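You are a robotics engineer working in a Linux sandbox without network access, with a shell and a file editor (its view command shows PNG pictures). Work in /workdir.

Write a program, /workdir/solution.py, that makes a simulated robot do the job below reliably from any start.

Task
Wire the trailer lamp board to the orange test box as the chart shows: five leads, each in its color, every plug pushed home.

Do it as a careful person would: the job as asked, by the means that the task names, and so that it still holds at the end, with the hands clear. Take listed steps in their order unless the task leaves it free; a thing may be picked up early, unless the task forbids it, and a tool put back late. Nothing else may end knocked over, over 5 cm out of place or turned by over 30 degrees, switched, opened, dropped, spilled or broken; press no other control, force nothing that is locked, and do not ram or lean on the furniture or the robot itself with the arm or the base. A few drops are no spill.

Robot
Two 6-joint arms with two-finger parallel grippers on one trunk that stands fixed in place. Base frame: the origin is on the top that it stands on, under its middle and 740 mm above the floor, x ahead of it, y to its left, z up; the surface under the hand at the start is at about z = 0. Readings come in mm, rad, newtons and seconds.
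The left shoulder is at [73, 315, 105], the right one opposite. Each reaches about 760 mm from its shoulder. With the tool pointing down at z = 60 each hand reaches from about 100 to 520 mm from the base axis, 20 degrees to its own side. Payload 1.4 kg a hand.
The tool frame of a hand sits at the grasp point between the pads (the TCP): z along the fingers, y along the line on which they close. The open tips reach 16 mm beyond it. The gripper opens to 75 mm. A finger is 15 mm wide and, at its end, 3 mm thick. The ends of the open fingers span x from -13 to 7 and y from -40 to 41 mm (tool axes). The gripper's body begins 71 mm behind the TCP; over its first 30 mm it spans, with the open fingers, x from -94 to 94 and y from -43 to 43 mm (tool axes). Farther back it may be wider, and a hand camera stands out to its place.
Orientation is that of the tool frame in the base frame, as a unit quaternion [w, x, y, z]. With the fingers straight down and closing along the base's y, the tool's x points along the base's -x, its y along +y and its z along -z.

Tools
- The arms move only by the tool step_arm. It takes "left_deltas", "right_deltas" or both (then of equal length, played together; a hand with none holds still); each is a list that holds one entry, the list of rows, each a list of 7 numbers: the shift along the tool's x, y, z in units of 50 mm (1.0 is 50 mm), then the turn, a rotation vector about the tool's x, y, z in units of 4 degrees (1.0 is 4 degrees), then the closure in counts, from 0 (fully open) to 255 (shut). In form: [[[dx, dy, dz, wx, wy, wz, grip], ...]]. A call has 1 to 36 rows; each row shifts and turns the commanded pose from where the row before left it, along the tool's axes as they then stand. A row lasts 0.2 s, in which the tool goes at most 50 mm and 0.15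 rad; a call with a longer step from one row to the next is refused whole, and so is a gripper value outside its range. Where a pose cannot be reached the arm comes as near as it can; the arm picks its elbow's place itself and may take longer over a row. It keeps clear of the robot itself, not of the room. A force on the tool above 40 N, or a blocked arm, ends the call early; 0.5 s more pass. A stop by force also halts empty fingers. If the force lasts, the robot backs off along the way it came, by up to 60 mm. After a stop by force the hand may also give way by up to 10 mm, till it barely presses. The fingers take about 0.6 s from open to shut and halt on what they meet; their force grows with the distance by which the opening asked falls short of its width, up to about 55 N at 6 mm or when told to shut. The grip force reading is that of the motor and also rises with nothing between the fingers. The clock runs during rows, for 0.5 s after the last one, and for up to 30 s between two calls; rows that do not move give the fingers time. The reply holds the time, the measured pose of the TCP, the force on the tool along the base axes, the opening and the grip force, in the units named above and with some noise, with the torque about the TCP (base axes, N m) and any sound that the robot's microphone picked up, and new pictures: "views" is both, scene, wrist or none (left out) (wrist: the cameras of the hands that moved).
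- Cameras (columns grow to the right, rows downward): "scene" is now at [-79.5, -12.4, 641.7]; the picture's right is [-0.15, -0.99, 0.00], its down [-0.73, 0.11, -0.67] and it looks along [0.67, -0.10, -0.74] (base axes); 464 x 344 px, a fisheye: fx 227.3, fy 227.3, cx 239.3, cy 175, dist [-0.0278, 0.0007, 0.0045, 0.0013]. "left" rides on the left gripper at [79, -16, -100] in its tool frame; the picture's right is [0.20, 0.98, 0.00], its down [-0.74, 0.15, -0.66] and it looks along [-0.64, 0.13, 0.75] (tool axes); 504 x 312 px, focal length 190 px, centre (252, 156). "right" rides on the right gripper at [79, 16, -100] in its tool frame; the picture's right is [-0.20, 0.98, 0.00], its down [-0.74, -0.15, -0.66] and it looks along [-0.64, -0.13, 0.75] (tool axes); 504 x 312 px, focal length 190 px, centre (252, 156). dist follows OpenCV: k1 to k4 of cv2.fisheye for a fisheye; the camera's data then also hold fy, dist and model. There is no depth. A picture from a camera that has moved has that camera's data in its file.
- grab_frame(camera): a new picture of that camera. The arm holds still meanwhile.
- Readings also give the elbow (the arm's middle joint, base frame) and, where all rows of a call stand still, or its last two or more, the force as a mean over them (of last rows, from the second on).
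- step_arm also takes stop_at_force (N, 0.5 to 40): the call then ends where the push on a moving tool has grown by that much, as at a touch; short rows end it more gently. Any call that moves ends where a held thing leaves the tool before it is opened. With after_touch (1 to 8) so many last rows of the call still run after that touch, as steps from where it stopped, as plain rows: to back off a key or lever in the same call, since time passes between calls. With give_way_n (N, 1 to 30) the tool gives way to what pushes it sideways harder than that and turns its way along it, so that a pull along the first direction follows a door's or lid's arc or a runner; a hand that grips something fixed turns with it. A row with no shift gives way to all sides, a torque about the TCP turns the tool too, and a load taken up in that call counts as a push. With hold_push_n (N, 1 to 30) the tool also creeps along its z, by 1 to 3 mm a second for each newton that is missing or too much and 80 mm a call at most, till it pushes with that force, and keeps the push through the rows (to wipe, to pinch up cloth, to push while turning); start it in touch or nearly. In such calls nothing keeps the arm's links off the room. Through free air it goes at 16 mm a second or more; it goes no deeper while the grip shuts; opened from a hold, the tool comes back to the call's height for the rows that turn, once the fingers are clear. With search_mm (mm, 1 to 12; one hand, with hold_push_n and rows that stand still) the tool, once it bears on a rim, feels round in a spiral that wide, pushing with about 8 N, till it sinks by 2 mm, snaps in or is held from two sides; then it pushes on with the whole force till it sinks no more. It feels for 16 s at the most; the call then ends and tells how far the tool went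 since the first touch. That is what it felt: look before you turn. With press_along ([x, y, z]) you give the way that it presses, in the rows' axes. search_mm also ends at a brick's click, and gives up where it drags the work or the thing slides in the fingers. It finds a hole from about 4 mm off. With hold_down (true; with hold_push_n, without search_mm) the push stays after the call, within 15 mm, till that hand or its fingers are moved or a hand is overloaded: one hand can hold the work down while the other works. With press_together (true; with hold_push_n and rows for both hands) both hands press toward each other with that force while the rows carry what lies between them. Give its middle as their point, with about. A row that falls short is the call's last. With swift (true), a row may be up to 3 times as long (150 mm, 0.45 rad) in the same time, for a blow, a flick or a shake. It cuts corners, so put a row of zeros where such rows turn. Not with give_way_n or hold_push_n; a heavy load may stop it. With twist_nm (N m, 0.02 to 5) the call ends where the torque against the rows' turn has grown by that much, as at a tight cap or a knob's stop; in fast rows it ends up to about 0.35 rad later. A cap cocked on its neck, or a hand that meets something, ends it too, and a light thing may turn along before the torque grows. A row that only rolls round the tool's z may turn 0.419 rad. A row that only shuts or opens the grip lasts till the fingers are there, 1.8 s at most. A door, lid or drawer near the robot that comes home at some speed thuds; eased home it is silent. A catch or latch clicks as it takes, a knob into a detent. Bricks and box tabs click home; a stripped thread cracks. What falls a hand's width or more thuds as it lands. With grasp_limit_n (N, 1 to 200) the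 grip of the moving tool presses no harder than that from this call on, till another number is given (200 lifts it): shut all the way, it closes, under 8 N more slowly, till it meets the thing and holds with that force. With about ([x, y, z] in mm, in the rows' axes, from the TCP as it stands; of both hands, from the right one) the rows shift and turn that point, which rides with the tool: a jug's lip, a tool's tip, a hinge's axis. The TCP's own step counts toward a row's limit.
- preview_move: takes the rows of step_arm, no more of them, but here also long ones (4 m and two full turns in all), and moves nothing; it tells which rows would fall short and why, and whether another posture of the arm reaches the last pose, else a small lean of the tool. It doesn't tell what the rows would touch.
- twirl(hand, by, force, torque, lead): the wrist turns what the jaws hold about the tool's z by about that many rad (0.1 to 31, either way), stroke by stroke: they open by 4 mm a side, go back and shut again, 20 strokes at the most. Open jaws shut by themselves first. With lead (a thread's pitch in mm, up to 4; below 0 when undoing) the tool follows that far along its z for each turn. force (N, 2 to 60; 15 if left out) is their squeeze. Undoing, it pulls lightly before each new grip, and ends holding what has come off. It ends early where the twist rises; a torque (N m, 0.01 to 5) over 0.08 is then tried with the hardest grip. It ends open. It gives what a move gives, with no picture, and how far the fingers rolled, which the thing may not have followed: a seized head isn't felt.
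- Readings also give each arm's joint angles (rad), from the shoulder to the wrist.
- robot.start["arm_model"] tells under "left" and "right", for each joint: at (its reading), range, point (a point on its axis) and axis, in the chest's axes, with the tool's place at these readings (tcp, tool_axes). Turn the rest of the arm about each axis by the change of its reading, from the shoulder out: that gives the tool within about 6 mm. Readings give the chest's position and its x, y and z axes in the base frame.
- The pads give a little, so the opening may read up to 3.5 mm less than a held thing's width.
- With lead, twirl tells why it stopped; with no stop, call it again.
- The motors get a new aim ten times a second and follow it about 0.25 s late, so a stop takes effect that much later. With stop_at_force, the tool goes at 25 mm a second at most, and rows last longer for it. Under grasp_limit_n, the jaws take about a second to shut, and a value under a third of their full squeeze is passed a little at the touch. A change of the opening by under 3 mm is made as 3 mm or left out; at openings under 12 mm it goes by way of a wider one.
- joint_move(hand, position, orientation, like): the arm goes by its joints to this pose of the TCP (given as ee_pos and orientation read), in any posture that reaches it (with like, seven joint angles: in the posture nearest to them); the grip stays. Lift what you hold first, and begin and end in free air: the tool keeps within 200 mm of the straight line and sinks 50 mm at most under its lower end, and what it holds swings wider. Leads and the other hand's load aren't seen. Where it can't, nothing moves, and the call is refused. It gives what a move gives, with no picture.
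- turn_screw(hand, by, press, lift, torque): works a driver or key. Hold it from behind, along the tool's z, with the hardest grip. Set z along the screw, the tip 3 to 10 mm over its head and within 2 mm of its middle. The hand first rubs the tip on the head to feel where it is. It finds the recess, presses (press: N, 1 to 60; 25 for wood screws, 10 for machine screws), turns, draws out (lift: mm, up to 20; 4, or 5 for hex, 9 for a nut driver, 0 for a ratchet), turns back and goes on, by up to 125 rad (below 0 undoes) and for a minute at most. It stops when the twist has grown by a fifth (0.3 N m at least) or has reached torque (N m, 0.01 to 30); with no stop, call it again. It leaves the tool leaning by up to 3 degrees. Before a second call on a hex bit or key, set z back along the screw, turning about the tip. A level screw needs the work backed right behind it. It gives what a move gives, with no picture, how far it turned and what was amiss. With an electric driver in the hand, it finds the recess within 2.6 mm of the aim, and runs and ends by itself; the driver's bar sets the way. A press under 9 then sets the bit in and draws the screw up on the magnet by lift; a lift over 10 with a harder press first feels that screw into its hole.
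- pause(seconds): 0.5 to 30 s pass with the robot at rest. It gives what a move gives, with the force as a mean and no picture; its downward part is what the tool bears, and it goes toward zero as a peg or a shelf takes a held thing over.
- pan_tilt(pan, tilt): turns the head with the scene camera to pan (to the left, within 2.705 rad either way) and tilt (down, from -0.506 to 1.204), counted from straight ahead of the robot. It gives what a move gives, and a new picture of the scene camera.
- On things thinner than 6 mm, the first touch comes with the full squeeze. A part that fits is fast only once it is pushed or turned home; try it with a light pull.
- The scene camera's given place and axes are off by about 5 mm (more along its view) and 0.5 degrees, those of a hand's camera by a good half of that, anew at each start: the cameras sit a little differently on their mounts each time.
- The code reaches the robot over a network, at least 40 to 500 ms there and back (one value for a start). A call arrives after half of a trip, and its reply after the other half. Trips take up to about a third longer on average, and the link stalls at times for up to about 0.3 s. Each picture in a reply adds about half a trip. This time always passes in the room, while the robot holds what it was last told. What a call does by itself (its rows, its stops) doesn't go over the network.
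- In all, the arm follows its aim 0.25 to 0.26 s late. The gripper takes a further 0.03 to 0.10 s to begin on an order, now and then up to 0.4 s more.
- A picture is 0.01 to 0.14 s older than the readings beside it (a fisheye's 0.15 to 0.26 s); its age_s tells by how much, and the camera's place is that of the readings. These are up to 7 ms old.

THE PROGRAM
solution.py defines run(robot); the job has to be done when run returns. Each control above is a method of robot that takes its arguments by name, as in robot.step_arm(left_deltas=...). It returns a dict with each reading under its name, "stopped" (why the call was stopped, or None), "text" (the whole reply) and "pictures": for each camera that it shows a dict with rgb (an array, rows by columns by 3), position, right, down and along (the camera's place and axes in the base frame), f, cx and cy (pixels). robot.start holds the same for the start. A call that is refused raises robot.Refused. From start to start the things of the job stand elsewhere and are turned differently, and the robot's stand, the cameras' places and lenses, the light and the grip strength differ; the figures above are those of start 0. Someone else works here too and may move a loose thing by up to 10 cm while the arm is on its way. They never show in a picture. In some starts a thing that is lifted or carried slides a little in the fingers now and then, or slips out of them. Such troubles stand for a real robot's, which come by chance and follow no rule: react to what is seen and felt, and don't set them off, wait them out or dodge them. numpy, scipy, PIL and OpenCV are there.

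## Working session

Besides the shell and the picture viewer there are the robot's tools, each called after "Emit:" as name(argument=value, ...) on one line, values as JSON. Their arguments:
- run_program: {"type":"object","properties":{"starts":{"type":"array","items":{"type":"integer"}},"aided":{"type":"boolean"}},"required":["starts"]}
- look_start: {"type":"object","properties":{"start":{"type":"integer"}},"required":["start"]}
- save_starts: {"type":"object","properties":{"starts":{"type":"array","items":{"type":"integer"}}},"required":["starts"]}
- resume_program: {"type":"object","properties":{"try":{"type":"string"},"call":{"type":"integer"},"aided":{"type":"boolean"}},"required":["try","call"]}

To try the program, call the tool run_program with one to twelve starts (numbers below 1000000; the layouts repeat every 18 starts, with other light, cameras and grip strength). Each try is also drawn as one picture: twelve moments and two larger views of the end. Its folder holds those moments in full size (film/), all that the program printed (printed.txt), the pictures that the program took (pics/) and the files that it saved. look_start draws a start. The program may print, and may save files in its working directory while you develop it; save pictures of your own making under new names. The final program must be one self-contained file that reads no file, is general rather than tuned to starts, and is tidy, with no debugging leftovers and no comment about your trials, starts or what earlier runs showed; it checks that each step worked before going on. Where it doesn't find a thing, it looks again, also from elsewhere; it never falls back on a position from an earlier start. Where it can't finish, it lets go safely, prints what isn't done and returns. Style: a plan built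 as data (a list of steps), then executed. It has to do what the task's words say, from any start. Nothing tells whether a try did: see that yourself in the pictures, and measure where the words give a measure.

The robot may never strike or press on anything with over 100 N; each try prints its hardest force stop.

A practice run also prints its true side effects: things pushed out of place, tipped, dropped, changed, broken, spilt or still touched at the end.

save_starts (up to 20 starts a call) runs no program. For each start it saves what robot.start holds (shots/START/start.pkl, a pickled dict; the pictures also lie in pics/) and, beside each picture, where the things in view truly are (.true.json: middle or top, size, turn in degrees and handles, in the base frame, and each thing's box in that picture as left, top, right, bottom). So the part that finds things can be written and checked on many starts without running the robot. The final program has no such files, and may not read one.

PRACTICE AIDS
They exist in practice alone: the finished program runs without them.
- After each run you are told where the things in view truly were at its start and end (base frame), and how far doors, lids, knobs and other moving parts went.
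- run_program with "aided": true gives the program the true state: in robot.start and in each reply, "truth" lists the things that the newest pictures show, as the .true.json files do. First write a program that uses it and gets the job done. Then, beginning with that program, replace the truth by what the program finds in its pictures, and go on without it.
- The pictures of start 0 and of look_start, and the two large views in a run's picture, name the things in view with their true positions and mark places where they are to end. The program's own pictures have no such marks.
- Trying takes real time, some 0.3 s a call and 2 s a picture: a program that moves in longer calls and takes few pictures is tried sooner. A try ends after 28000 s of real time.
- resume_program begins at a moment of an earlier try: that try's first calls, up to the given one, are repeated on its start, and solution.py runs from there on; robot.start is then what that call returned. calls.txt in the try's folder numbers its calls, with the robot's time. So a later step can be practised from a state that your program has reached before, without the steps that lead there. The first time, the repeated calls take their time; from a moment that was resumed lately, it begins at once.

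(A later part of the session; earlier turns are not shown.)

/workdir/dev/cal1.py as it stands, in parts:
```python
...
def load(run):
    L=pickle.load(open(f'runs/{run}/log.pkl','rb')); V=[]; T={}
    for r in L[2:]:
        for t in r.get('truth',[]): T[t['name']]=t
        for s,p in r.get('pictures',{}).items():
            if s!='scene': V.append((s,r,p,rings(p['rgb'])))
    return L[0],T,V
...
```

```bash
cd /workdir && cat dev/cal1.py dev/cal2.py dev/cal3.py dev/cal4.py dev/mont.py truth.py
```

```text
import sys,pickle; sys.path.insert(0,'dev')
from kin import *
import cv2
from scipy.optimize import least_squares
np.set_printoptions(precision=2,suppress=True,linewidth=200)
def rings(rgb):
    g=rgb.min(2).astype(np.float32)
    g2=cv2.resize(g,None,fx=3,fy=3,interpolation=cv2.INTER_CUBIC)
    hi=cv2.dilate(g2,np.ones((41,41))); lo=cv2.erode(g2,np.ones((41,41)))
    m=((g2>(hi+lo)/2)&(hi-lo>50)).astype(np.uint8)
    cs,h=cv2.findContours(m,cv2.RETR_CCOMP,cv2.CHAIN_APPROX_NONE)
    out=[]
    for c,k in zip(cs,h[0]):
        if k[3]>=0 or k[2]<0 or len(c)<40 or len(c)>400: continue
        (x,y),(a,b),t=cv2.fitEllipse(c)
        A=cv2.contourArea(c)
        if abs(A/(np.pi*a*b/4)-1)>0.03: continue
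        hc=cs[k[2]]; r=cv2.contourArea(hc)/A
        if not 0.02<r<0.25 or np.hypot(*(hc[:,0].mean(0)-[x,y]))>0.12*b: continue
        out.append([(x+.5)/3,(y+.5)/3,a/3,b/3,r])
    return np.array(out).reshape(-1,5)
def camR(p): return Rot.from_matrix(np.array([p['right'],p['down'],p['along']]).T).as_matrix()
def load(run):
    L=pickle.load(open(f'runs/{run}/log.pkl','rb')); V=[]; T={}
    for r in L[2:]:
        for t in r.get('truth',[]): T[t['name']]=t
        for s,p in r.get('pictures',{}).items():
            if s!='scene': V.append((s,r,p,rings(p['rgb'])))
    return L[0],T,V
if __name__=='__main__':
  for run in ['006_start0','006_start4']:
    st,T,V=load(run)
    B=np.array(T['five way test box']['centre']); D=np.array(T['trailer lamp board']['centre'])
    for s,r,p,G in V[::4]:
        R=camR(p); o=[]
        for x,y,a,b,q in G:
            v=R@[(x-p['cx'])/p['f'],(y-p['cy'])/p['f'],1]
            P=p['position']+v*(48-p['position'][2])/v[2]
            if P[0]<B[0]+60: o.append(('B',*(P-B)[:2].round().astype(int).tolist(),round(float(b/p['f']*(48-p['position'][2])/v[2]),1)))
            else:
                P=p['position']+v*(30-p['position'][2])/v[2]; o.append(('D',*(P-D)[:2].round().astype(int).tolist()))
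        print(s,sorted(o))
from cal1 import *
def world(T,g):
    out=[]
    for name,u,v,z in (('five way test box',[100,50,0,-50,-100],g[0],g[1]),('trailer lamp board',[g[4],g[5],0,-g[5],-g[4]],g[2],g[3])):
        t=T[name]; a=np.radians(t['yaw']+90); c=np.array(t['centre'])
        out+=[[c[0]+np.cos(a)*v-np.sin(a)*k,c[1]+np.sin(a)*v+np.cos(a)*k,z] for k in u]
    return np.array(out)
def proj(P,pos,R,p):
    c=(P-pos)@R; return c[:,:2]/c[:,2:]*p['f']+[p['cx'],p['cy']]
def assoc(W,p,G):
    best=None
    R=camR(p); uv=proj(W,p['position'],R,p)
    if len(G)<3: return []
    for i in range(len(G)):
        for j in range(10):
            o=G[i,:2]-uv[j]
            if np.hypot(*o)>30: continue
            D=np.linalg.norm(G[:,None,:2]-(uv+o)[None],axis=2)
            sc=np.minimum(D.min(1),16).sum()+0.1*np.hypot(*o)
            if best is None or sc<best[0]: best=(sc,[(k,D[k].argmin()) for k in range(len(G)) if D[k].min()<16])
    return best[1] if best else []
g0=[10,48,-20,30,150,70]
def data(run):
    st,T,V=load(run); W=world(T,g0); O=[]
    for s,r,p,G in V:
        a=assoc(W,p,G)
        if len(a)>=3: O.append((s,r,p,G[[k for k,_ in a],:2],[j for _,j in a]))
    return st,T,O
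def model(kin,r,p,x):
    s=kin.side; q=np.array(r[s+'_joint angles'])[IDX]
    p0,R0,P,A=kin.fk(q,True)
    pe=np.array(r[s+'_ee_pos']); Re=q2R(r[s+'_orientation'])
    cp=Re.T@(p['position']-pe); cR=Re.T@camR(p)
    m=[(P[3]*0.5+P[2]*0.5,1.0),(P[2]*.5+P[1]*.5,1.3),(P[4],0.8),(p0-R0[:,2]*110-R0[:,0]*40,0.9)]
    tau=np.zeros(6)
    for j in range(6):
        for k,(c,w) in enumerate(m):
            if j<=[2,1,3,5][k]: tau[j]+=A[j]@np.cross(c-P[j],[0,0,-9.8*w])/1000
    p1,R1=kin.fk(q+x[:6]+np.r_[0,x[12:15],x[14],0]*tau)
    pt=pe+p1-p0; Rt=R1@R0.T@Re
    return pt+Rt@(cp+x[6:9]),Rt@rv(x[9:12])@cR
if __name__=='__main__':
  for run in ['006_start0','006_start4','006_start2']:
    st,T,O=data(run)
    K={s:Kin(st,s) for s in ('left','right')}
    for s in K: K[s].side=s
    def res(x,comp):
        W=world(T,x[:6]); W[5:,:2]+=x[6:8]; a=x[8]; c=W[7].copy(); W[5:]=(W[5:]-c)@rv([0,0,a]).T+c
        out=[]
        for s,r,p,uv,j in O:
            xx=x[9:24] if s=='left' else x[24:39]
            pos,R=model(K[s],r,p,xx*np.r_[np.ones(12),np.ones(3)*comp])
            out.append((proj(W[j],pos,R,p)-uv).ravel())
        pr=np.r_[np.ones(6)/0.05,np.ones(3)/3,np.ones(3)/0.006,np.ones(3)/0.02]
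        return np.r_[np.concatenate(out),x[9:24]*pr,x[24:39]*pr,x[6:8],x[8]/0.01,(x[1]-48)]
    for comp in (0,1):
        f=least_squares(res,np.r_[g0,np.zeros(33)],args=(comp,),loss='soft_l1',x_scale='jac',max_nfev=25)
        x=f.x; e=res(x,comp)[:-34]
        print(run,len(O),comp,'rms',e.std().round(2),'med',np.median(abs(e)).round(2),x[:9])
        for xx in (x[9:24],x[24:39]): print('    dq',np.degrees(xx[:6]),'cam',xx[6:9],np.degrees(xx[9:12]),'comp',np.degrees(xx[12:]))
from cal2 import *
def tips(rgb,pred):
    g=rgb.astype(np.float32).max(2); out=[]
    for u in pred:
        x,y=np.round(u).astype(int); k=4
        w=cv2.resize(g[y-16:y+20,x-16:x+16],None,fx=k,fy=k,interpolation=cv2.INTER_CUBIC)
        bg=np.median(w[:8*k]); fg=np.percentile(w[-8*k:],15)
        n,lab=cv2.connectedComponents((w<(bg+fg)/2).astype(np.uint8))
        b=np.bincount(lab[-1],minlength=n); b[0]=0; m=lab==b.argmax()
        ys,xs=np.nonzero(m); top=ys<=ys.min()+k*1.5
        out.append([x-16+(xs[top].mean()+.5)/k,y-16+ys.min()/k,bg,fg,(m[min(ys.min()+8*k,len(m)-1)]).sum()/k])
    return np.array(out)
def mount(r,s,p):
    pe=np.array(r[s+'_ee_pos']); Re=q2R(r[s+'_orientation'])
    return Re.T@(p['position']-pe),Re.T@camR(p)
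if __name__=='__main__':
  for s in ('left','right'):
    A=[]
    for i in range(18):
        r=pickle.load(open(f'shots/{i}/start.pkl','rb')); p=r['pictures'][s]
        cp,cR=mount(r,s,p)
        c=(np.array([[6,-39,16],[6,39,16]])-cp)@cR; uv=c[:,:2]/c[:,2:]*p['f']+[p['cx'],p['cy']]
        t=tips(p['rgb'],uv)
        ok=(t[:,2]-t[:,3]>35).all() and (abs(t[:,4]-10.5)<3).all()
        print(s,i,ok,(t[:,:2]-uv).ravel(),t[:,2:].ravel().round()) if i<9 else 0
        if ok: A.append((t[:,:2]-uv).ravel())
    print(len(A),np.mean(A,0),np.std(A,0))
from cal3 import *
for run in ['006_start0','006_start4','006_start2']:
    st,T,O=data(run)
    K={s:Kin(st,s) for s in ('left','right')}
    n=len(O); N=9+24+6*n
    x=np.zeros(N); x[:6]=g0
    def view(x,i):
        s,r,p,uv,j=O[i]; o=9 if s=='left' else 21
        W=world(T,x[:6]); W[5:,:2]+=x[6:8]; c=W[7].copy(); W[5:]=(W[5:]-c)@rv([0,0,x[8]]).T+c
        q=np.array(r[s+'_joint angles'])[IDX]; cp,cR=mount(st,s,st['pictures'][s])
        pt,Rt=K[s].fk(q+x[o:o+6]+x[33+6*i:39+6*i])
        return (proj(W[j],pt+Rt@(cp+x[o+6:o+9]),Rt@rv(x[o+9:o+12])@cR,p)-uv).ravel()
    sd=np.r_[3,1,3,3,1,1,.7,.7,.007,np.tile(np.r_[np.ones(6)*.05,3,3,3,.005,.005,.005],2),np.ones(6*n)*.006]; x0=x.copy()
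    for it in range(5):
        H=np.diag(1/sd**2); b=(x0-x)/sd**2; E=[]
        for i in range(n):
            o=9 if O[i][0]=='left' else 21; ix=np.r_[0:9,o:o+12,33+6*i:39+6*i]; e=view(x,i); E.append(e)
            J=np.array([(view(x+np.eye(N)[k]*1e-4,i)-e)/1e-4 for k in ix]).T
            w=1/(0.12**2+(e**2 if it>1 else 0*e)*0.3); H[np.ix_(ix,ix)]+=J.T@(J*w[:,None]); b[ix]-=J.T@(w*e)
        x+=np.linalg.solve(H,b)
    E=np.concatenate(E); print(run,'res',np.median(abs(E)).round(3),E.std().round(2),x[:9])
    for s,o in (('left',9),('right',21)):
        D=np.degrees(np.array([x[33+6*i:39+6*i] for i in range(n) if O[i][0]==s]))
        print('  ',s,'dq',np.degrees(x[o:o+6]),'cam',x[o+6:o+9],np.degrees(x[o+9:o+12]),'play sd',D.std(0))
        if run=='006_start0' and s=='right': print(np.c_[D,np.array([np.array(O[i][1][s+'_joint angles'])[IDX] for i in range(n) if O[i][0]==s])])
import sys
from PIL import Image,ImageDraw
def mont(files,out='/workdir/pics/a.png',cols=3,scale=1.0,crop=None,labels=None):
    ims=[]
    for i,f in enumerate(files):
        im=Image.open(f).convert('RGB') if isinstance(f,str) else Image.fromarray(f)
        if crop: im=im.crop(crop)
        im=im.resize((int(im.width*scale),int(im.height*scale)),Image.LANCZOS)
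        t=labels[i] if labels else (f.split('/')[-1][:-4] if isinstance(f,str) else '')
        ImageDraw.Draw(im).text((2,2),t,fill=(0,255,255))
        ims.append(im)
    w=max(i.width for i in ims);h=max(i.height for i in ims); cols=min(cols,len(ims))
    W=Image.new('RGB',(w*cols,h*((len(ims)+cols-1)//cols)))
    for i,im in enumerate(ims): W.paste(im,((i%cols)*w,(i//cols)*h))
    W.save(out)
if __name__=='__main__':
    mont(sys.argv[3:],cols=int(sys.argv[1]),scale=float(sys.argv[2]))
import json,pickle
def things(i):
    d={}
    for c in ['scene','left','right']:
        for t in json.load(open(f'shots/{i}/pics/000_{c}.true.json'))['things']:
            d[(t['name'],tuple(t['centre']))]=t
    return list(d.values())
if __name__=='__main__':
  for i in range(18):
    s=pickle.load(open(f'shots/{i}/start.pkl','rb'))
    T=things(i)
    print(i,'L',s['left_ee_pos'],'R',s['right_ee_pos'],s['chest position'], s['arm_model']['left']['point'][0])
    print('   ',' | '.join(f"{t['name'].split()[-1]} {[int(v) for v in t['centre'][:2]]} {t['yaw']:.0f}" for t in T if 'plug' not in t['name'] and 'lead' not in t['name']))
    print('   ',' '.join(f"{t['name'][:2]}{tuple(int(v) for v in t['centre'])}{t['yaw']:.0f}".replace(' ','') for t in sorted(T,key=lambda t:t['name']) if 'plug' in t['name']))
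```

View /workdir/start0/pics/000_scene.png

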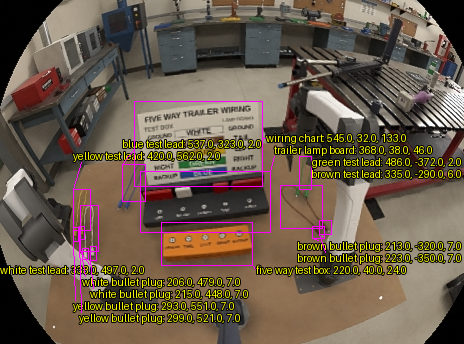

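```bash
cd /workdir && cat dev/e5.py dev/e6.py; ls runs/010_start0/pics runs/006_start0/pics | head -80; python truth.py
```

```text
def run(robot):
    try:
        L=Arm(robot,'left',d([0.25,1.18,0.51,-0.82,-0.22,-4.66])); R=Arm(robot,'right',d([0.36,0.64,1.59,-1.61,1.37,6.84]))
        A=R
        for p in ([300,-300,100],[400,-200,100],[250,-400,100],[450,-300,80]):
            A.go(p,toolR(0,0),joint=True); A.dither(tag='dither')
            A.go(np.array(p)+[10,10,10]); A.dither((2,1.6,1.2,0.9,0.6,0.3),tag='dither2')
        c=np.array([223,-350,0]); u=np.array([np.cos(d(19)),np.sin(d(19)),0])
        A.grip=150
        A.go(c+u*8+[0,0,50],toolR(d(19),0),joint=True); A.dither(views='wrist')
        A.go(c+u*8+[0,0,0],step=5,stop_at_force=8,views='wrist',tag='touch')
        plugs(A.shut(255,grasp_limit_n=15,tail=3,views='wrist'),'brown',A.p)
        plugs(A.go(A.cp+[0,0,50],views='wrist'),'brown',A.p)
        plugs(A.go([440,-400,90],toolR(d(-15),d(55)),joint=True,views='wrist'),'brown',A.p)
        plugs(A.go([440,-400,20],step=5,stop_at_force=8,views='wrist',tag='touch'),'brown',A.p)
        v=np.array([np.cos(d(-15)),np.sin(d(-15)),0])
        for i in range(5):
            plugs(A.go(A.cp-v*10+[0,0,-2],step=3,views='wrist',tag='drag'),'brown',A.p)
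    finally: dump()
def frame(z,x):
    z=np.array(z,float); z/=np.linalg.norm(z); x=np.array(x,float); x-=z*(x@z); x/=np.linalg.norm(x)
    return np.array([x,np.cross(z,x),z]).T
def run(robot):
    try:
        L=Arm(robot,'left',d([0.25,1.18,0.51,-0.82,-0.22,-4.66])); R=Arm(robot,'right',d([0.36,0.64,1.59,-1.61,1.37,6.84]))
        A=R
        c=np.array([223,-350,0]); u=np.array([np.cos(d(19)),np.sin(d(19)),0])
        A.grip=150
        A.go(c+u*5+[0,0,50],toolR(d(19),0),joint=True); A.dither()
        A.go(c+u*5+[0,0,0],step=5,stop_at_force=8,tag='touch')
        A.shut(255,grasp_limit_n=20,tail=3)
        A.shut(240,grasp_limit_n=3,tail=5,tag='240/3')
        A.shut(255,grasp_limit_n=200,tail=5,tag='255/200')
        A.shut(214,tail=5,tag='214')
        A.shut(255,tail=5,tag='255')
        A.shut(212,tail=5,tag='212')
        A.shut(255,tail=5,grasp_limit_n=3,tag='255/3')
        A.shut(170,tail=1)
        A.shut(255,tail=0,grasp_limit_n=2,tag='255/2')
        A.shut(255,tail=5,tag='255/2')
        A.shut(170,tail=1)
        plugs(A.shut(255,grasp_limit_n=4,tail=6,views='wrist'),'brown',A.p)
        plugs(A.go(A.cp+[0,0,80]),'brown',A.p)
        M=np.array([280,-30,200.]); H=frame([.4,.707,-.58],[-1,0,0]); H=frame(H[:,2],np.cross([.4,-.707,-.58],H[:,2])*-1)
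        say(H)
        A.go(M,H,joint=True); plugs(A.dither(views='wrist'),'brown',A.p)
        L.grip=255
        P=frame([.4,-.707,-.58],np.cos(d(30))*H[:,2]-np.sin(d(30))*H[:,0])
        piv=np.array([0,0,8.])
        def at(a,rad=25,gap=0):
            return M+H@(piv+rad*np.array([np.sin(d(a)),0,np.cos(d(a))])+(2+gap)*np.array([np.cos(d(a)),0,-np.sin(d(a))]))-P@[6,0,2]
        L.go([280,300,200],toolR(0,d(20)),joint=True)
        L.go(at(90,25,14)-P[:,2]*60,P,joint=True); L.dither(views='wrist')
        L.go(at(90,25,14),P); plugs(L.dither(views='wrist'),'brown',A.p); A.look()
        for a in (80,60,40,20,5):
            plugs(L.go(at(a),P,step=4,views='wrist'),'brown',A.p); A.look()
        plugs(L.go(at(25)-P[:,2]*50,P,views='wrist'),'brown',A.p)
        plugs(A.shut(255,grasp_limit_n=200,tail=5,views='wrist'),'brown',A.p)
    finally: dump()
runs/006_start0/pics:
000_left.json
000_left.png
000_right.json
000_right.png
000_scene.json
000_scene.png
001_scene.json
001_scene.png
004_scene.json
004_scene.png
005_left.json
005_left.png
006_left.json
006_left.png
008_left.json
008_left.png
009_left.json
009_left.png
010_left.json
010_left.png
012_left.json
012_left.png
013_left.json
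013_left.png
015_left.json
015_left.png
016_left.json
016_left.png
018_left.json
018_left.png
019_left.json
019_left.png
020_left.json
020_left.png
022_left.json
022_left.png
023_left.json
023_left.png
025_left.json
025_left.png
026_left.json
026_left.png
029_right.json
029_right.png
030_right.json
030_right.png
032_right.json
032_right.png
033_right.json
033_right.png
034_right.json
034_right.png
036_right.json
036_right.png
037_right.json
037_right.png
038_right.json
038_right.png
040_right.json
040_right.png
041_right.json
041_right.png
042_right.json
042_right.png
044_right.json
044_right.png
045_right.json
045_right.png
046_right.json
046_right.png
048_right.json
048_right.png
049_right.json
049_right.png

runs/010_start0/pics:
000_left.json
000_left.png
000_right.json
0 L [202.9, 518.2, 113.3] R [397.7, -295.1, 121.9] [-0.1, 0.0, 104.9] [60.0, 300.0, -40.9]
    board [368, 38] -89 | chart [545, 32] -90 | box [220, 40] -90
    br(213,-320,7)109 br(223,-350,7)109 gr(382,-298,7)62 gr(367,-326,6)62 wh(206,479,7)106 wh(215,448,7)106 ye(293,551,7)101 ye(299,521,7)109
1 L [200.5, 624.2, 111.5] R [397.3, -295.4, 122.8] [-0.0, -0.1, 105.1] [60.0, 300.0, -40.9]
    board [415, 142] -89
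    bl(470,552,7)123 bl(488,525,7)123 br(506,-221,6)86 br(504,-253,7)86 gr(324,-330,7)125 gr(342,-356,7)125 wh(332,703,6)80 wh(333,668,6)81 ye(369,632,6)105 ye(379,603,6)104
2 L [397.9, 294.6, 114.6] R [397.7, -294.7, 122.5] [0.1, 0.1, 105.2] [60.0, 300.0, -40.9]
    board [410, 140] -90 | box [257, 140] -90 | chart [610, 138] -90
    bl(401,487,7)65 bl(388,458,7)65 br(337,-151,7)73 br(328,-181,6)73 gr(282,-293,7)78 gr(276,-324,6)78
3 L [200.1, 625.1, 108.8] R [397.2, -295.2, 122.0] [0.0, 0.1, 104.9] [60.0, 300.0, -40.9]
    board [410, 140] -90
    bl(386,563,7)78 br(506,-242,7)119 gr(482,-328,7)57 gr(464,-356,7)57 wh(288,574,6)119 wh(304,546,7)119 ye(355,454,7)67
4 L [229.6, 612.3, 109.7] R [398.1, -294.9, 121.8] [0.1, 0.2, 105.0] [60.0, 300.0, -40.9]
    chart [581, 54] -90 | board [410, 90] -90 | box [270, 90] -90
    bl(471,383,7)114 br(320,-262,7)70 br(309,-292,6)70 gr(430,-231,7)94 gr(433,-263,7)94 wh(257,571,7)99 wh(262,539,7)99 ye(368,583,7)100
5 L [396.6, 294.3, 114.8] R [398.8, -294.9, 122.0] [-0.1, 0.0, 105.0] [60.0, 300.0, -40.9]
    board [360, 240] -90 | chart [540, 264] -88 | box [220, 240] -90 | end [681, -601] -54
    bl(408,629,7)128 br(405,-81,6)70 br(394,-111,7)70 wh(199,802,7)67 wh(187,772,7)67 ye(256,591,7)100
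6 L [397.8, 294.4, 114.1] R [397.6, -294.7, 121.7] [-0.1, 0.2, 105.0] [60.0, 300.0, -40.9]
    board [415, 131] -91 | box [270, 140] -90 | chart [612, 158] -89
    bl(467,456,7)126 bl(485,430,7)126 br(390,-155,7)75 br(382,-186,6)75 gr(337,-231,6)72 gr(327,-261,6)72
7 L [397.6, 294.9, 106.1] R [398.1, -294.4, 121.7] [-0.1, 0.1, 105.0] [60.0, 300.0, -40.9]
    board [360, 40] -90 | chart [550, 35] -88 | box [220, 40] -90
    bl(364,454,7)103 bl(371,423,7)103 br(386,-317,7)77 br(379,-348,6)77 gr(315,-441,6)73 gr(306,-472,6)73 wh(207,506,6)-80 ye(288,504,7)107
8 L [201.4, 625.4, 108.2] R [397.7, -294.4, 122.0] [-0.1, 0.1, 105.0] [60.0, 300.0, -40.9]
    board [410, 140] -90
    gr(403,-351,6)67 gr(390,-380,7)67 wh(431,708,7)99 wh(436,676,6)99 ye(299,583,7)62 ye(284,554,7)62
9 L [200.9, 624.9, 108.6] R [398.0, -294.6, 122.1] [0.1, 0.0, 105.1] [60.0, 300.0, -40.9]
    board [419, 141] -91 | chart [600, 109] -89
    bl(357,476,7)73 bl(347,446,7)73 br(502,-219,7)99 br(507,-251,6)99 gr(322,-362,7)124 gr(340,-389,6)124 wh(305,608,7)84 ye(397,627,7)91 ye(397,595,6)91
10 L [186.0, 629.4, 109.2] R [397.8, -295.4, 122.1] [0.0, 0.0, 105.0] [60.0, 300.0, -40.9]
    box [270, 240] -90
    bl(346,630,7)84 bl(343,598,7)84 br(404,-93,7)120 br(420,-121,7)120 gr(286,-201,7)70 gr(275,-231,6)70 ye(377,721,7)90 ye(377,689,7)90
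11 L [397.0, 293.8, 114.5] R [397.6, -294.9, 121.9] [-0.1, 0.0, 104.9] [60.0, 300.0, -40.9]
    board [413, 98] -90 | box [270, 90] -90 | chart [594, 103] -91
    bl(386,442,7)92 bl(388,410,7)92 br(288,-266,7)111 br(299,-296,7)111 gr(260,-387,7)72 wh(337,656,7)87 ye(293,447,7)87 ye(291,415,7)87
12 L [200.4, 624.6, 112.5] R [397.7, -294.7, 121.8] [0.1, -0.0, 104.9] [60.0, 300.0, -40.9]
    board [409, 138] -90
    bl(352,619,6)70 bl(346,578,7)71 br(353,-197,7)52 br(333,-223,7)52 gr(252,-202,7)86 gr(250,-234,6)86 wh(256,708,7)78 wh(249,677,7)78 ye(300,535,6)106 ye(317,505,6)99
13 L [229.2, 612.2, 108.1] R [397.5, -295.3, 121.9] [0.1, 0.1, 105.0] [60.0, 300.0, -40.9]
    board [410, 90] -90 | chart [592, 55] -92 | box [270, 90] -90
    br(348,-289,8)-96 br(344,-309,7)-70 gr(397,-217,6)69 gr(386,-246,6)72 wh(274,538,7)122 wh(291,511,6)122 ye(491,570,7)61 ye(476,540,6)60
14 L [399.6, 294.6, 113.5] R [398.2, -294.5, 121.4] [0.0, 0.1, 105.0] [60.0, 300.0, -40.9]
    board [364, 97] -89 | chart [559, 93] -91 | box [220, 90] -90
    bl(423,388,7)85 bl(420,356,7)85 br(217,-182,6)73 br(208,-213,7)73 gr(442,-244,6)107 gr(451,-275,7)107
15 L [167.6, 535.0, 124.1] R [399.3, -295.1, 128.1] [-0.1, -0.1, 104.9] [60.0, 300.0, -40.9]
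    box [270, 140] -90
    bl(249,594,6)83 bl(246,563,6)83 br(439,-130,7)75 br(431,-161,6)75 gr(326,-321,7)117 gr(341,-350,7)117 wh(446,673,7)99 wh(451,641,6)99 ye(301,505,7)91 ye(302,473,7)91
16 L [397.3, 295.0, 115.9] R [397.7, -295.1, 122.3] [-0.1, -0.2, 105.0] [60.0, 300.0, -40.9]
    board [410, 240] -90 | box [270, 240] -90 | chart [592, 206] -90
    br(464,-106,7)57 br(446,-134,7)57 gr(278,-178,7)98 gr(283,-210,7)98 ye(467,602,7)85 ye(464,570,7)85
17 L [200.6, 624.6, 108.9] R [398.1, -295.6, 122.1] [-0.0, -0.0, 105.1] [60.0, 300.0, -40.9]
    
    bl(305,556,7)117 br(317,-243,7)53 gr(373,-352,7)85 gr(375,-400,7)98 wh(438,710,7)98 wh(442,678,6)98
```

```bash
cd /workdir && ls runs/010_start0/pics/*.png | head -40; python dev/mont.py 3 1.0 runs/006_start0/pics/005_left.png runs/006_start0/pics/013_left.png runs/006_start0/pics/030_right.png $(ls runs/010_start0/pics/*.png | sed -n '4,9p')
```

```text
runs/010_start0/pics/000_left.png
runs/010_start0/pics/000_right.png
runs/010_start0/pics/000_scene.png
runs/010_start0/pics/019_right.png
runs/010_start0/pics/023_right.png
runs/010_start0/pics/028_left.png
runs/010_start0/pics/030_left.png
runs/010_start0/pics/032_right.png
runs/010_start0/pics/033_left.png
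runs/010_start0/pics/034_right.png
runs/010_start0/pics/035_left.png
runs/010_start0/pics/036_right.png
runs/010_start0/pics/037_left.png
runs/010_start0/pics/039_right.png
runs/010_start0/pics/040_left.png
runs/010_start0/pics/041_right.png
runs/010_start0/pics/042_left.png
runs/010_start0/pics/043_right.png
runs/010_start0/pics/044_left.png
runs/010_start0/pics/046_right.png
```

View /workdir/pics/a.png

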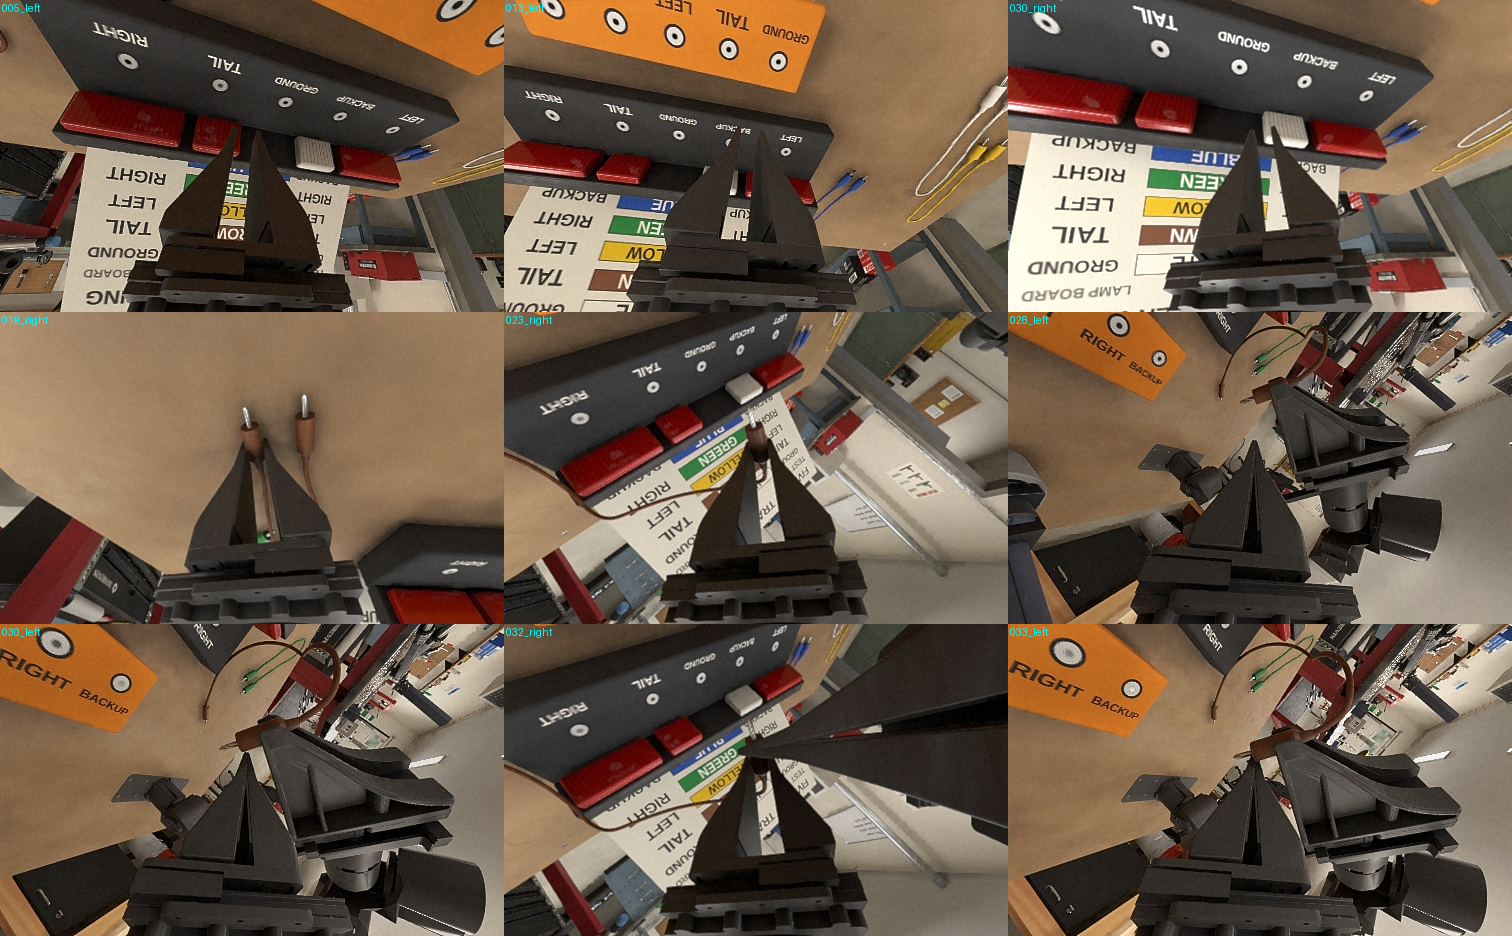

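```bash
cd /workdir && ls runs/010_start0 runs/010_start0/film; python - <<'E'
import pickle,numpy as np
s=pickle.load(open('shots/0/start.pkl','rb'))
for k in ('left',):
    m=s['arm_model'][k]
    for a in m: print(a,m[a])
print(s.keys())
from PIL import Image
import glob
print(Image.open(sorted(glob.glob('runs/010_start0/film/*'))[0]).size)
E
python dev/mont.py 2 1.0 $(ls runs/010_start0/film/* | sed -n '7p;10p')
```

```text
runs/010_start0:
calls.txt
film
film.png
log.pkl
out.txt
pics
printed.txt
solution.py

runs/010_start0/film:
00_0s.png
01_7s.png
02_14s.png
03_20s.png
04_25s.png
05_31s.png
06_38s.png
07_45s.png
08_50s.png
09_56s.png
10_61s.png
11_63s.png
at [-0.85835, 0.07278, 0.0, 1.79961, 1.28229, 1.5804, -0.84369]
range [[-2.58309, 3.01942], [-1.53589, 2.05949], [0.0, 0.0], [0.03491, 3.05433], [-1.53589, 1.53589], [0.03491, 3.10669], [-2.05949, 2.05949]]
point [[60.0, 300.0, -40.9], [73.1, 315.1, 0.0], [73.1, 315.1, 0.0], [85.6, 329.6, 263.3], [250.2, 520.2, 247.9], [275.4, 549.4, 173.4], [249.0, 519.3, 138.6]]
axis [[0.0, 0.0, -1.0], [-0.7568, 0.6536, 0.0], [0.0, 0.0, 0.0], [-0.7568, 0.6536, 0.0], [-0.7568, 0.6536, 0.0], [0.6536, 0.7567, -0.013], [0.0157, 0.0036, 0.9999]]
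slides [False, False, False, False, False, False, False]
tcp [202.9, 518.2, 8.3]
tool_axes [[-0.9998, -0.0146, 0.0158], [-0.0147, 0.9999, -0.0034], [-0.0157, -0.0036, -0.9999]]
dict_keys(['stopped', 'text', 'time_s', 'left_ee_pos', 'left_orientation', 'left_ft_force', 'left_ft_torque', 'left_opening', 'left_gripper_force', 'left_joint angles', 'left_elbow', 'right_ee_pos', 'right_orientation', 'right_ft_force', 'right_ft_torque', 'right_opening', 'right_gripper_force', 'right_joint angles', 'right_elbow', 'chest position', 'chest axes', 'head pan, tilt', 'pictures', 'arm_model'])
(640, 400)
```

View /workdir/pics/a.png

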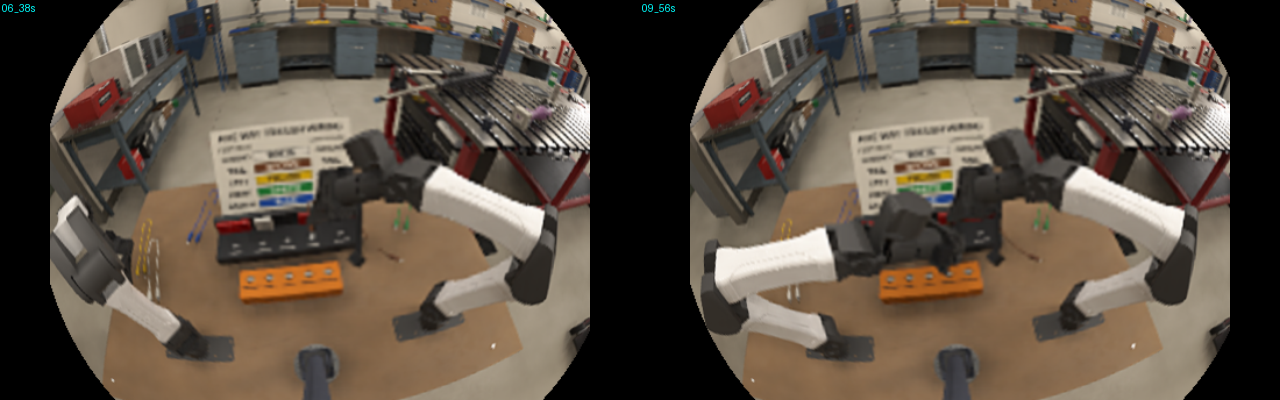

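```bash
mkdir -p /workdir/src && cd /workdir && cat > src/a_kin.py <<'E'
import cv2
import numpy as np
from scipy.spatial.transform import Rotation

rad = np.radians
UP = np.array([0.0, 0.0, 1.0])


# ---------------------------------------------------------------- geometry

def unit(v):
    v = np.asarray(v, float)
    return v / np.linalg.norm(v, axis=-1, keepdims=True)


def pose(position=(0, 0, 0), turn=(0, 0, 0)):
    """A 4x4 pose, or a stack of them, from positions and rotation vectors."""
    position, turn = np.broadcast_arrays(np.asarray(position, float), np.asarray(turn, float))
    T = np.zeros(position.shape[:-1] + (4, 4))
    T[..., :3, :3] = Rotation.from_rotvec(turn.reshape(-1, 3).copy()).as_matrix().reshape(position.shape + (3,))
    T[..., :3, 3] = position
    T[..., 3, 3] = 1
    return T


def about(axis, angle):
    """A turn about the x (0), y (1) or z (2) axis."""
    return pose(turn=np.multiply.outer(angle, np.eye(3)[axis]))


def turn_of(T):
    return Rotation.from_matrix(T[..., :3, :3]).as_rotvec()


def apply(T, points):
    """Points given in the frame T, in the frame that T is given in."""
    points = np.asarray(points, float)
    moved = np.atleast_2d(points) @ np.swapaxes(T[..., :3, :3], -1, -2) + T[..., None, :3, 3]
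    return moved if points.ndim > 1 else moved[..., 0, :]


inv = np.linalg.inv


class Chain:
    """Closed-form kinematics of one arm: a yaw, three pitches, a wrist yaw and a roll."""

    JOINTS = [0, 1, 3, 4, 5, 6]

    def __init__(self, start, side):
        model, chest = start["arm_model"][side], np.array(start["chest position"])
        self.at = np.array(model["at"])[self.JOINTS]
        self.limits = np.array(model["range"])[self.JOINTS]
        self.points = np.array(model["point"])[self.JOINTS] + chest
        self.axes = unit(np.array(model["axis"])[self.JOINTS])
        self.rest = pose(np.array(model["tcp"]) + chest, Rotation.from_matrix(np.transpose(model["tool_axes"])).as_rotvec())
        self.base = self.points[0] * [1, 1, 0]
        wrist = self.points[5] + self.axes[5] * ((self.points[4] - self.points[5]) @ self.axes[5])
        self.wrist = apply(inv(self.rest), wrist)
        outward = np.cross(self.axes[1], UP)
        plane = (np.vstack([self.points[1:4], wrist]) - self.base) @ np.array([UP, outward]).T @ [1, 1j]
        self.shoulder, self.links = plane[0], np.abs(np.diff(plane))
        self.zero = self.at - self._angles(self.rest)[0]

    def forward(self, q):
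        """Tool pose at these joint angles."""
        T = np.eye(4)
        for angle, point, axis in zip(np.moveaxis(q - self.at, -1, 0), self.points, self.axes):
            T = T @ pose(point, np.multiply.outer(angle, axis)) @ pose(-point)
        return T @ self.rest

    def _angles(self, T):
        wrist = apply(T, self.wrist) - self.base
        heading = np.arctan2(wrist[..., 1], wrist[..., 0])
        local = about(2, -heading) @ T
        pitch = np.pi - np.arctan2(local[..., 0, 2], -local[..., 2, 2])
        local = about(1, np.pi - pitch) @ local
        swing = np.arcsin(np.clip(local[..., 1, 2], -1, 1))
        roll = np.arctan2(-local[..., 0, 1], -local[..., 0, 0])
        upper, fore, hand = self.links
        span = wrist[..., 2] + 1j * np.hypot(wrist[..., 0], wrist[..., 1]) - self.shoulder - hand * np.exp(1j * pitch)
        cosine = (np.abs(span) ** 2 - upper ** 2 - fore ** 2) / (2 * upper * fore)
        elbow = np.arccos(np.clip(cosine, -1, 1))
        lift = np.angle(span / (upper + fore * np.exp(1j * elbow)))
        return np.stack([-heading, lift, elbow, pitch - lift - elbow, swing, roll], -1), np.abs(cosine) < 1

    def inverse(self, T):
        """Joint angles for a tool pose, and their least distance from a limit (below 0: out of reach)."""
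        angles, reached = self._angles(T)
        q = angles + self.zero
        room = np.minimum(q - self.limits[:, 0], self.limits[:, 1] - q).min(-1)
        return q, np.where(reached, np.minimum(room, angles[..., 2] - 0.2), -1.0)
E
cat > /tmp/t.py <<'E'
exec(open('/workdir/src/a_kin.py').read())
import pickle,time
np.set_printoptions(precision=3,suppress=True)
s=pickle.load(open('/workdir/shots/0/start.pkl','rb'))
for side in ('left','right'):
    c=Chain(s,side); print(c.wrist,c.shoulder,c.links,c.zero,c.limits.T)
    q=np.random.uniform([-1,0,.8,-1,.5,-1.5],[1,1,2,1,2.5,1.5],(5,6))
    T=c.forward(q); q2,m=c.inverse(T); print(q2-q,m)
t=time.time()
for i in range(100): c.forward(q[0])
print(time.time()-t); t=time.time()
for i in range(100): c.inverse(T[0])
print(time.time()-t)
E
python /tmp/t.py
```

```text
[ -44.049   -0.018 -166.33 ] (104.9+19.990447718848134j) [263.995 252.307  73.993] [-0.     0.     0.24  -0.24   1.571 -0.   ] [[-2.583 -1.536  0.035 -1.536  0.035 -2.059]
 [ 3.019  2.059  3.054  1.536  3.107  2.059]]
[[-0.  0. -0. -0.  0. -0.]
 [-0.  0. -0. -0.  0. -0.]
 [-0.  0. -0. -0.  0. -0.]
 [-0.  0.  0. -0. -0. -0.]
 [-0.  0.  0. -0.  0. -0.]] [0.547 0.731 0.826 0.896 0.763]
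[ -43.992   -0.047 -166.273] (104.9+20.000985576831013j) [264.005 252.211  74.011] [ 0.017 -0.     0.24  -0.24   1.546 -0.012] [[-2.583 -1.536  0.035 -1.536  0.035 -2.059]
 [ 3.019  2.059  3.054  1.536  3.107  2.059]]
[[-0.707 -0.     0.    -0.    -0.851  1.71 ]
 [-1.148 -0.    -0.     0.    -0.839 -0.425]
 [ 1.435 -0.     0.    -0.     1.729  2.811]
 [ 1.28   0.    -0.     0.    -1.744  2.35 ]
 [-0.351 -0.     0.     0.     1.691  1.148]] [1.003 0.747 0.66  0.442 0.703]
0.013916015625
0.007306575775146484
```

```bash
cd /workdir && python - <<'E'
s=open('src/a_kin.py').read()
s=s.replace("""        self.zero = self.at - self._angles(self.rest)[0]
""","""        angles = self._angles(self.rest)[0]
        self.sense = np.sign(np.diag(self._angles(self.forward(self.at + 0.01 * np.eye(6)))[0] - angles))
        self.zero = self.at - self.sense * angles
""").replace("q = angles + self.zero","q = self.zero + self.sense * angles")
open('src/a_kin.py','w').write(s)
E
python /tmp/t.py | tail -8
cat > dev/hdr.py <<'E'

import pickle, os, time
np.set_printoptions(precision=1, suppress=True, linewidth=220)
OUT = open('out.txt', 'w')
def say(*a): print(*a, file=OUT, flush=True)
LOG = []
def dump(): pickle.dump(LOG, open('log.pkl', 'wb'))
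E
cat > dev/f1.py <<'E'
class A0:
    def __init__(s,robot,side):
        s.r=robot; s.side=side; s.c=Chain(robot.start,side); s.grip=0; s.note(robot.start); s.cq=s.q.copy()
    def note(s,r):
        s.q=np.array(r[s.side+'_joint angles'])[Chain.JOINTS]; return r
    def play(s,Q,tail=0,**k):
        path=[s.cq]
        for q in Q:
            a=path[-1]; Ta,Tb=s.c.forward(a),s.c.forward(q)
            n=int(max(np.abs(q-a).sum()/0.13,np.linalg.norm(Ta[:3,3]-Tb[:3,3])/35))+1
            path+=[a+(q-a)*i/n for i in range(1,n+1)]
        T=s.c.forward(np.array(path)); D=inv(T[:-1])@T[1:]
        rows=np.c_[D[:,:3,3]/50,turn_of(D)/rad(4),np.full(len(D),s.grip)].tolist()+[[0]*6+[s.grip]]*tail
        for i in range(0,len(rows),36): r=s.note(s.r.step_arm(**{s.side+'_deltas':[rows[i:i+36]]},**k))
        s.cq=Q[-1]; LOG.append(dict(r,side=s.side,cq=s.cq,q=s.q,tag=s.tag if hasattr(s,'tag') else ''))
        if 'reach' in r['text']: say(r['text'][:600])
        return r
def down(p,az,lean,roll=0): return pose(p)@about(2,rad(az))@about(1,np.pi-rad(lean))@about(2,rad(roll))
def run(robot):
    try:
        LOG.append(robot.start)
        rng=np.random.default_rng(0)
        L=A0(robot,'left'); R=A0(robot,'right')
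        for A,T in ((R,down([300,-300,120],0,20)),(R,down([520,-300,100],0,30)),(R,down([260,-50,220],50,60,70)),(L,down([300,300,120],0,25,30))):
            q,m=A.c.inverse(T); say(m)
            A.tag='go'; A.play([q])
            A.tag='step'
            for i in range(24):
                A.play([q+rad(rng.uniform(-3.5,3.5,6))*[1,1,1,1.5,1.5,1.5]],tail=int(i%3==0)*3)
            A.tag='ramp'
            for sg in (1,-1):
                for i in range(-6,7,1): A.play([q+sg*rad(0.6*i)*np.array([1,-1,1,-1,1,1])])
            A.tag='go'; A.play([A.c.inverse(down([300,300 if A is L else -300,150],0,20))[0]])
    finally: dump()
E
cat src/a_kin.py dev/hdr.py dev/f1.py > solution.py
```

```text
 [ 3.019  2.059  3.054  1.536  3.107  2.059]]
[[ 0. -0. -0.  0. -0.  0.]
 [ 0. -0. -0.  0. -0.  0.]
 [ 0. -0. -0.  0.  0. -0.]
 [ 0. -0.  0.  0. -0.  0.]
 [ 0. -0. -0.  0. -0.  0.]] [0.817 0.573 0.811 0.985 0.581]
0.013387203216552734
0.0073544979095458984
```

Emit:
run_program(starts=[0,3], aided=true)

```text
start 0: the program ran to its end; ended at 279 s after 208 calls; force stops 0; side effects: none; picture: runs/011_start0/film.png
truly, at the start (base frame, mm): white test lead middle [333.0, 497.0, 2.0]; white bullet plug middle [206.0, 479.0, 7.0], turned 106.0 degrees; white bullet plug middle [215.0, 448.0, 7.0], turned 106.0 degrees; brown test lead middle [335.0, -290.0, 6.0]; brown bullet plug middle [213.0, -320.0, 7.0], turned 109.0 degrees; brown bullet plug middle [223.0, -350.0, 7.0], turned 109.0 degrees; yellow test lead middle [420.0, 562.0, 2.0]; yellow bullet plug middle [293.0, 551.0, 7.0], turned 101.0 degrees; yellow bullet plug middle [299.0, 521.0, 7.0], turned 109.0 degrees; green test lead middle [486.0, -372.0, 2.0]; green bullet plug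 middle [382.0, -298.0, 7.0], turned 62.0 degrees; green bullet plug middle [367.0, -326.0, 6.0], turned 62.0 degrees; blue test lead middle [537.0, 323.0, 2.0]; trailer lamp board middle [368.0, 38.0, 46.0], turned -89.0 degrees; wiring chart middle [545.0, 32.0, 133.0], turned -90.0 degrees; five way test box middle [220.0, 40.0, 24.0], turned -90.0 degrees
truly, at the end (base frame, mm): white test lead middle [333.0, 497.0, 2.0]; white bullet plug middle [206.0, 479.0, 7.0], turned 106.0 degrees; white bullet plug middle [215.0, 448.0, 7.0], turned 106.0 degrees; brown test lead middle [335.0, -290.0, 6.0]; brown bullet plug middle [213.0, -320.0, 7.0], turned 109.0 degrees; brown bullet plug middle [223.0, -350.0, 7.0], turned 109.0 degrees; yellow test lead middle [420.0, 562.0, 2.0]; yellow bullet plug middle [293.0, 551.0, 7.0], turned 101.0 degrees; yellow bullet plug middle [299.0, 521.0, 7.0], turned 109.0 degrees; green test lead middle [486.0, -372.0, 2.0]; green bullet plug middle [382.0, -298.0, 7.0], turned 62.0 degrees; green bullet plug middle [367.0, -326.0, 6.0], turned 62.0 degrees; blue test lead middle [537.0, 323.0, 2.0]; trailer lamp board middle [368.0, 38.0, 46.0], turned -89.0 degrees; five way test box middle [220.0, 40.0, 24.0], turned -90.0 degrees; wiring chart middle [545.0, 32.0, 133.0], turned -90.0 degrees

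start 3: the program ran to its end; ended at 291 s after 208 calls; force stops 0; side effects: none; picture: runs/011_start3/film.png
truly, at the start (base frame, mm): white test lead middle [407.0, 621.0, 2.0]; white bullet plug middle [288.0, 574.0, 6.0], turned 119.0 degrees; white bullet plug middle [304.0, 546.0, 7.0], turned 119.0 degrees; brown test lead middle [608.0, -166.0, 2.0]; brown bullet plug middle [506.0, -242.0, 7.0], turned 119.0 degrees; yellow test lead middle [478.0, 419.0, 2.0]; yellow bullet plug middle [355.0, 454.0, 7.0], turned 67.0 degrees; green test lead middle [579.0, -403.0, -17.0]; green bullet plug middle [482.0, -328.0, 7.0], turned 57.0 degrees; green bullet plug middle [464.0, -356.0, 7.0], turned 57.0 degrees; blue test lead middle [507.0, 522.0, 2.0]; blue bullet plug middle [386.0, 563.0, 7.0], turned 78.0 degrees; trailer lamp board middle [410.0, 140.0, 46.0], turned -90.0 degrees
truly, at the end (base frame, mm): white test lead middle [407.0, 621.0, 2.0]; white bullet plug middle [288.0, 574.0, 6.0], turned 119.0 degrees; white bullet plug middle [304.0, 546.0, 7.0], turned 119.0 degrees; brown test lead middle [608.0, -166.0, 2.0]; brown bullet plug middle [506.0, -242.0, 7.0], turned 119.0 degrees; yellow test lead middle [478.0, 419.0, 2.0]; yellow bullet plug middle [355.0, 454.0, 7.0], turned 67.0 degrees; green test lead middle [579.0, -403.0, -17.0]; green bullet plug middle [482.0, -328.0, 7.0], turned 57.0 degrees; green bullet plug middle [464.0, -356.0, 7.0], turned 57.0 degrees; blue bullet plug middle [386.0, 563.0, 7.0], turned 78.0 degrees; five way test box middle [265.0, 144.0, 24.0], turned -89.0 degrees; trailer lamp board middle [410.0, 140.0, 46.0], turned -90.0 degrees; wiring chart middle [589.0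, 116.0, 133.0], turned -93.0 degrees
```

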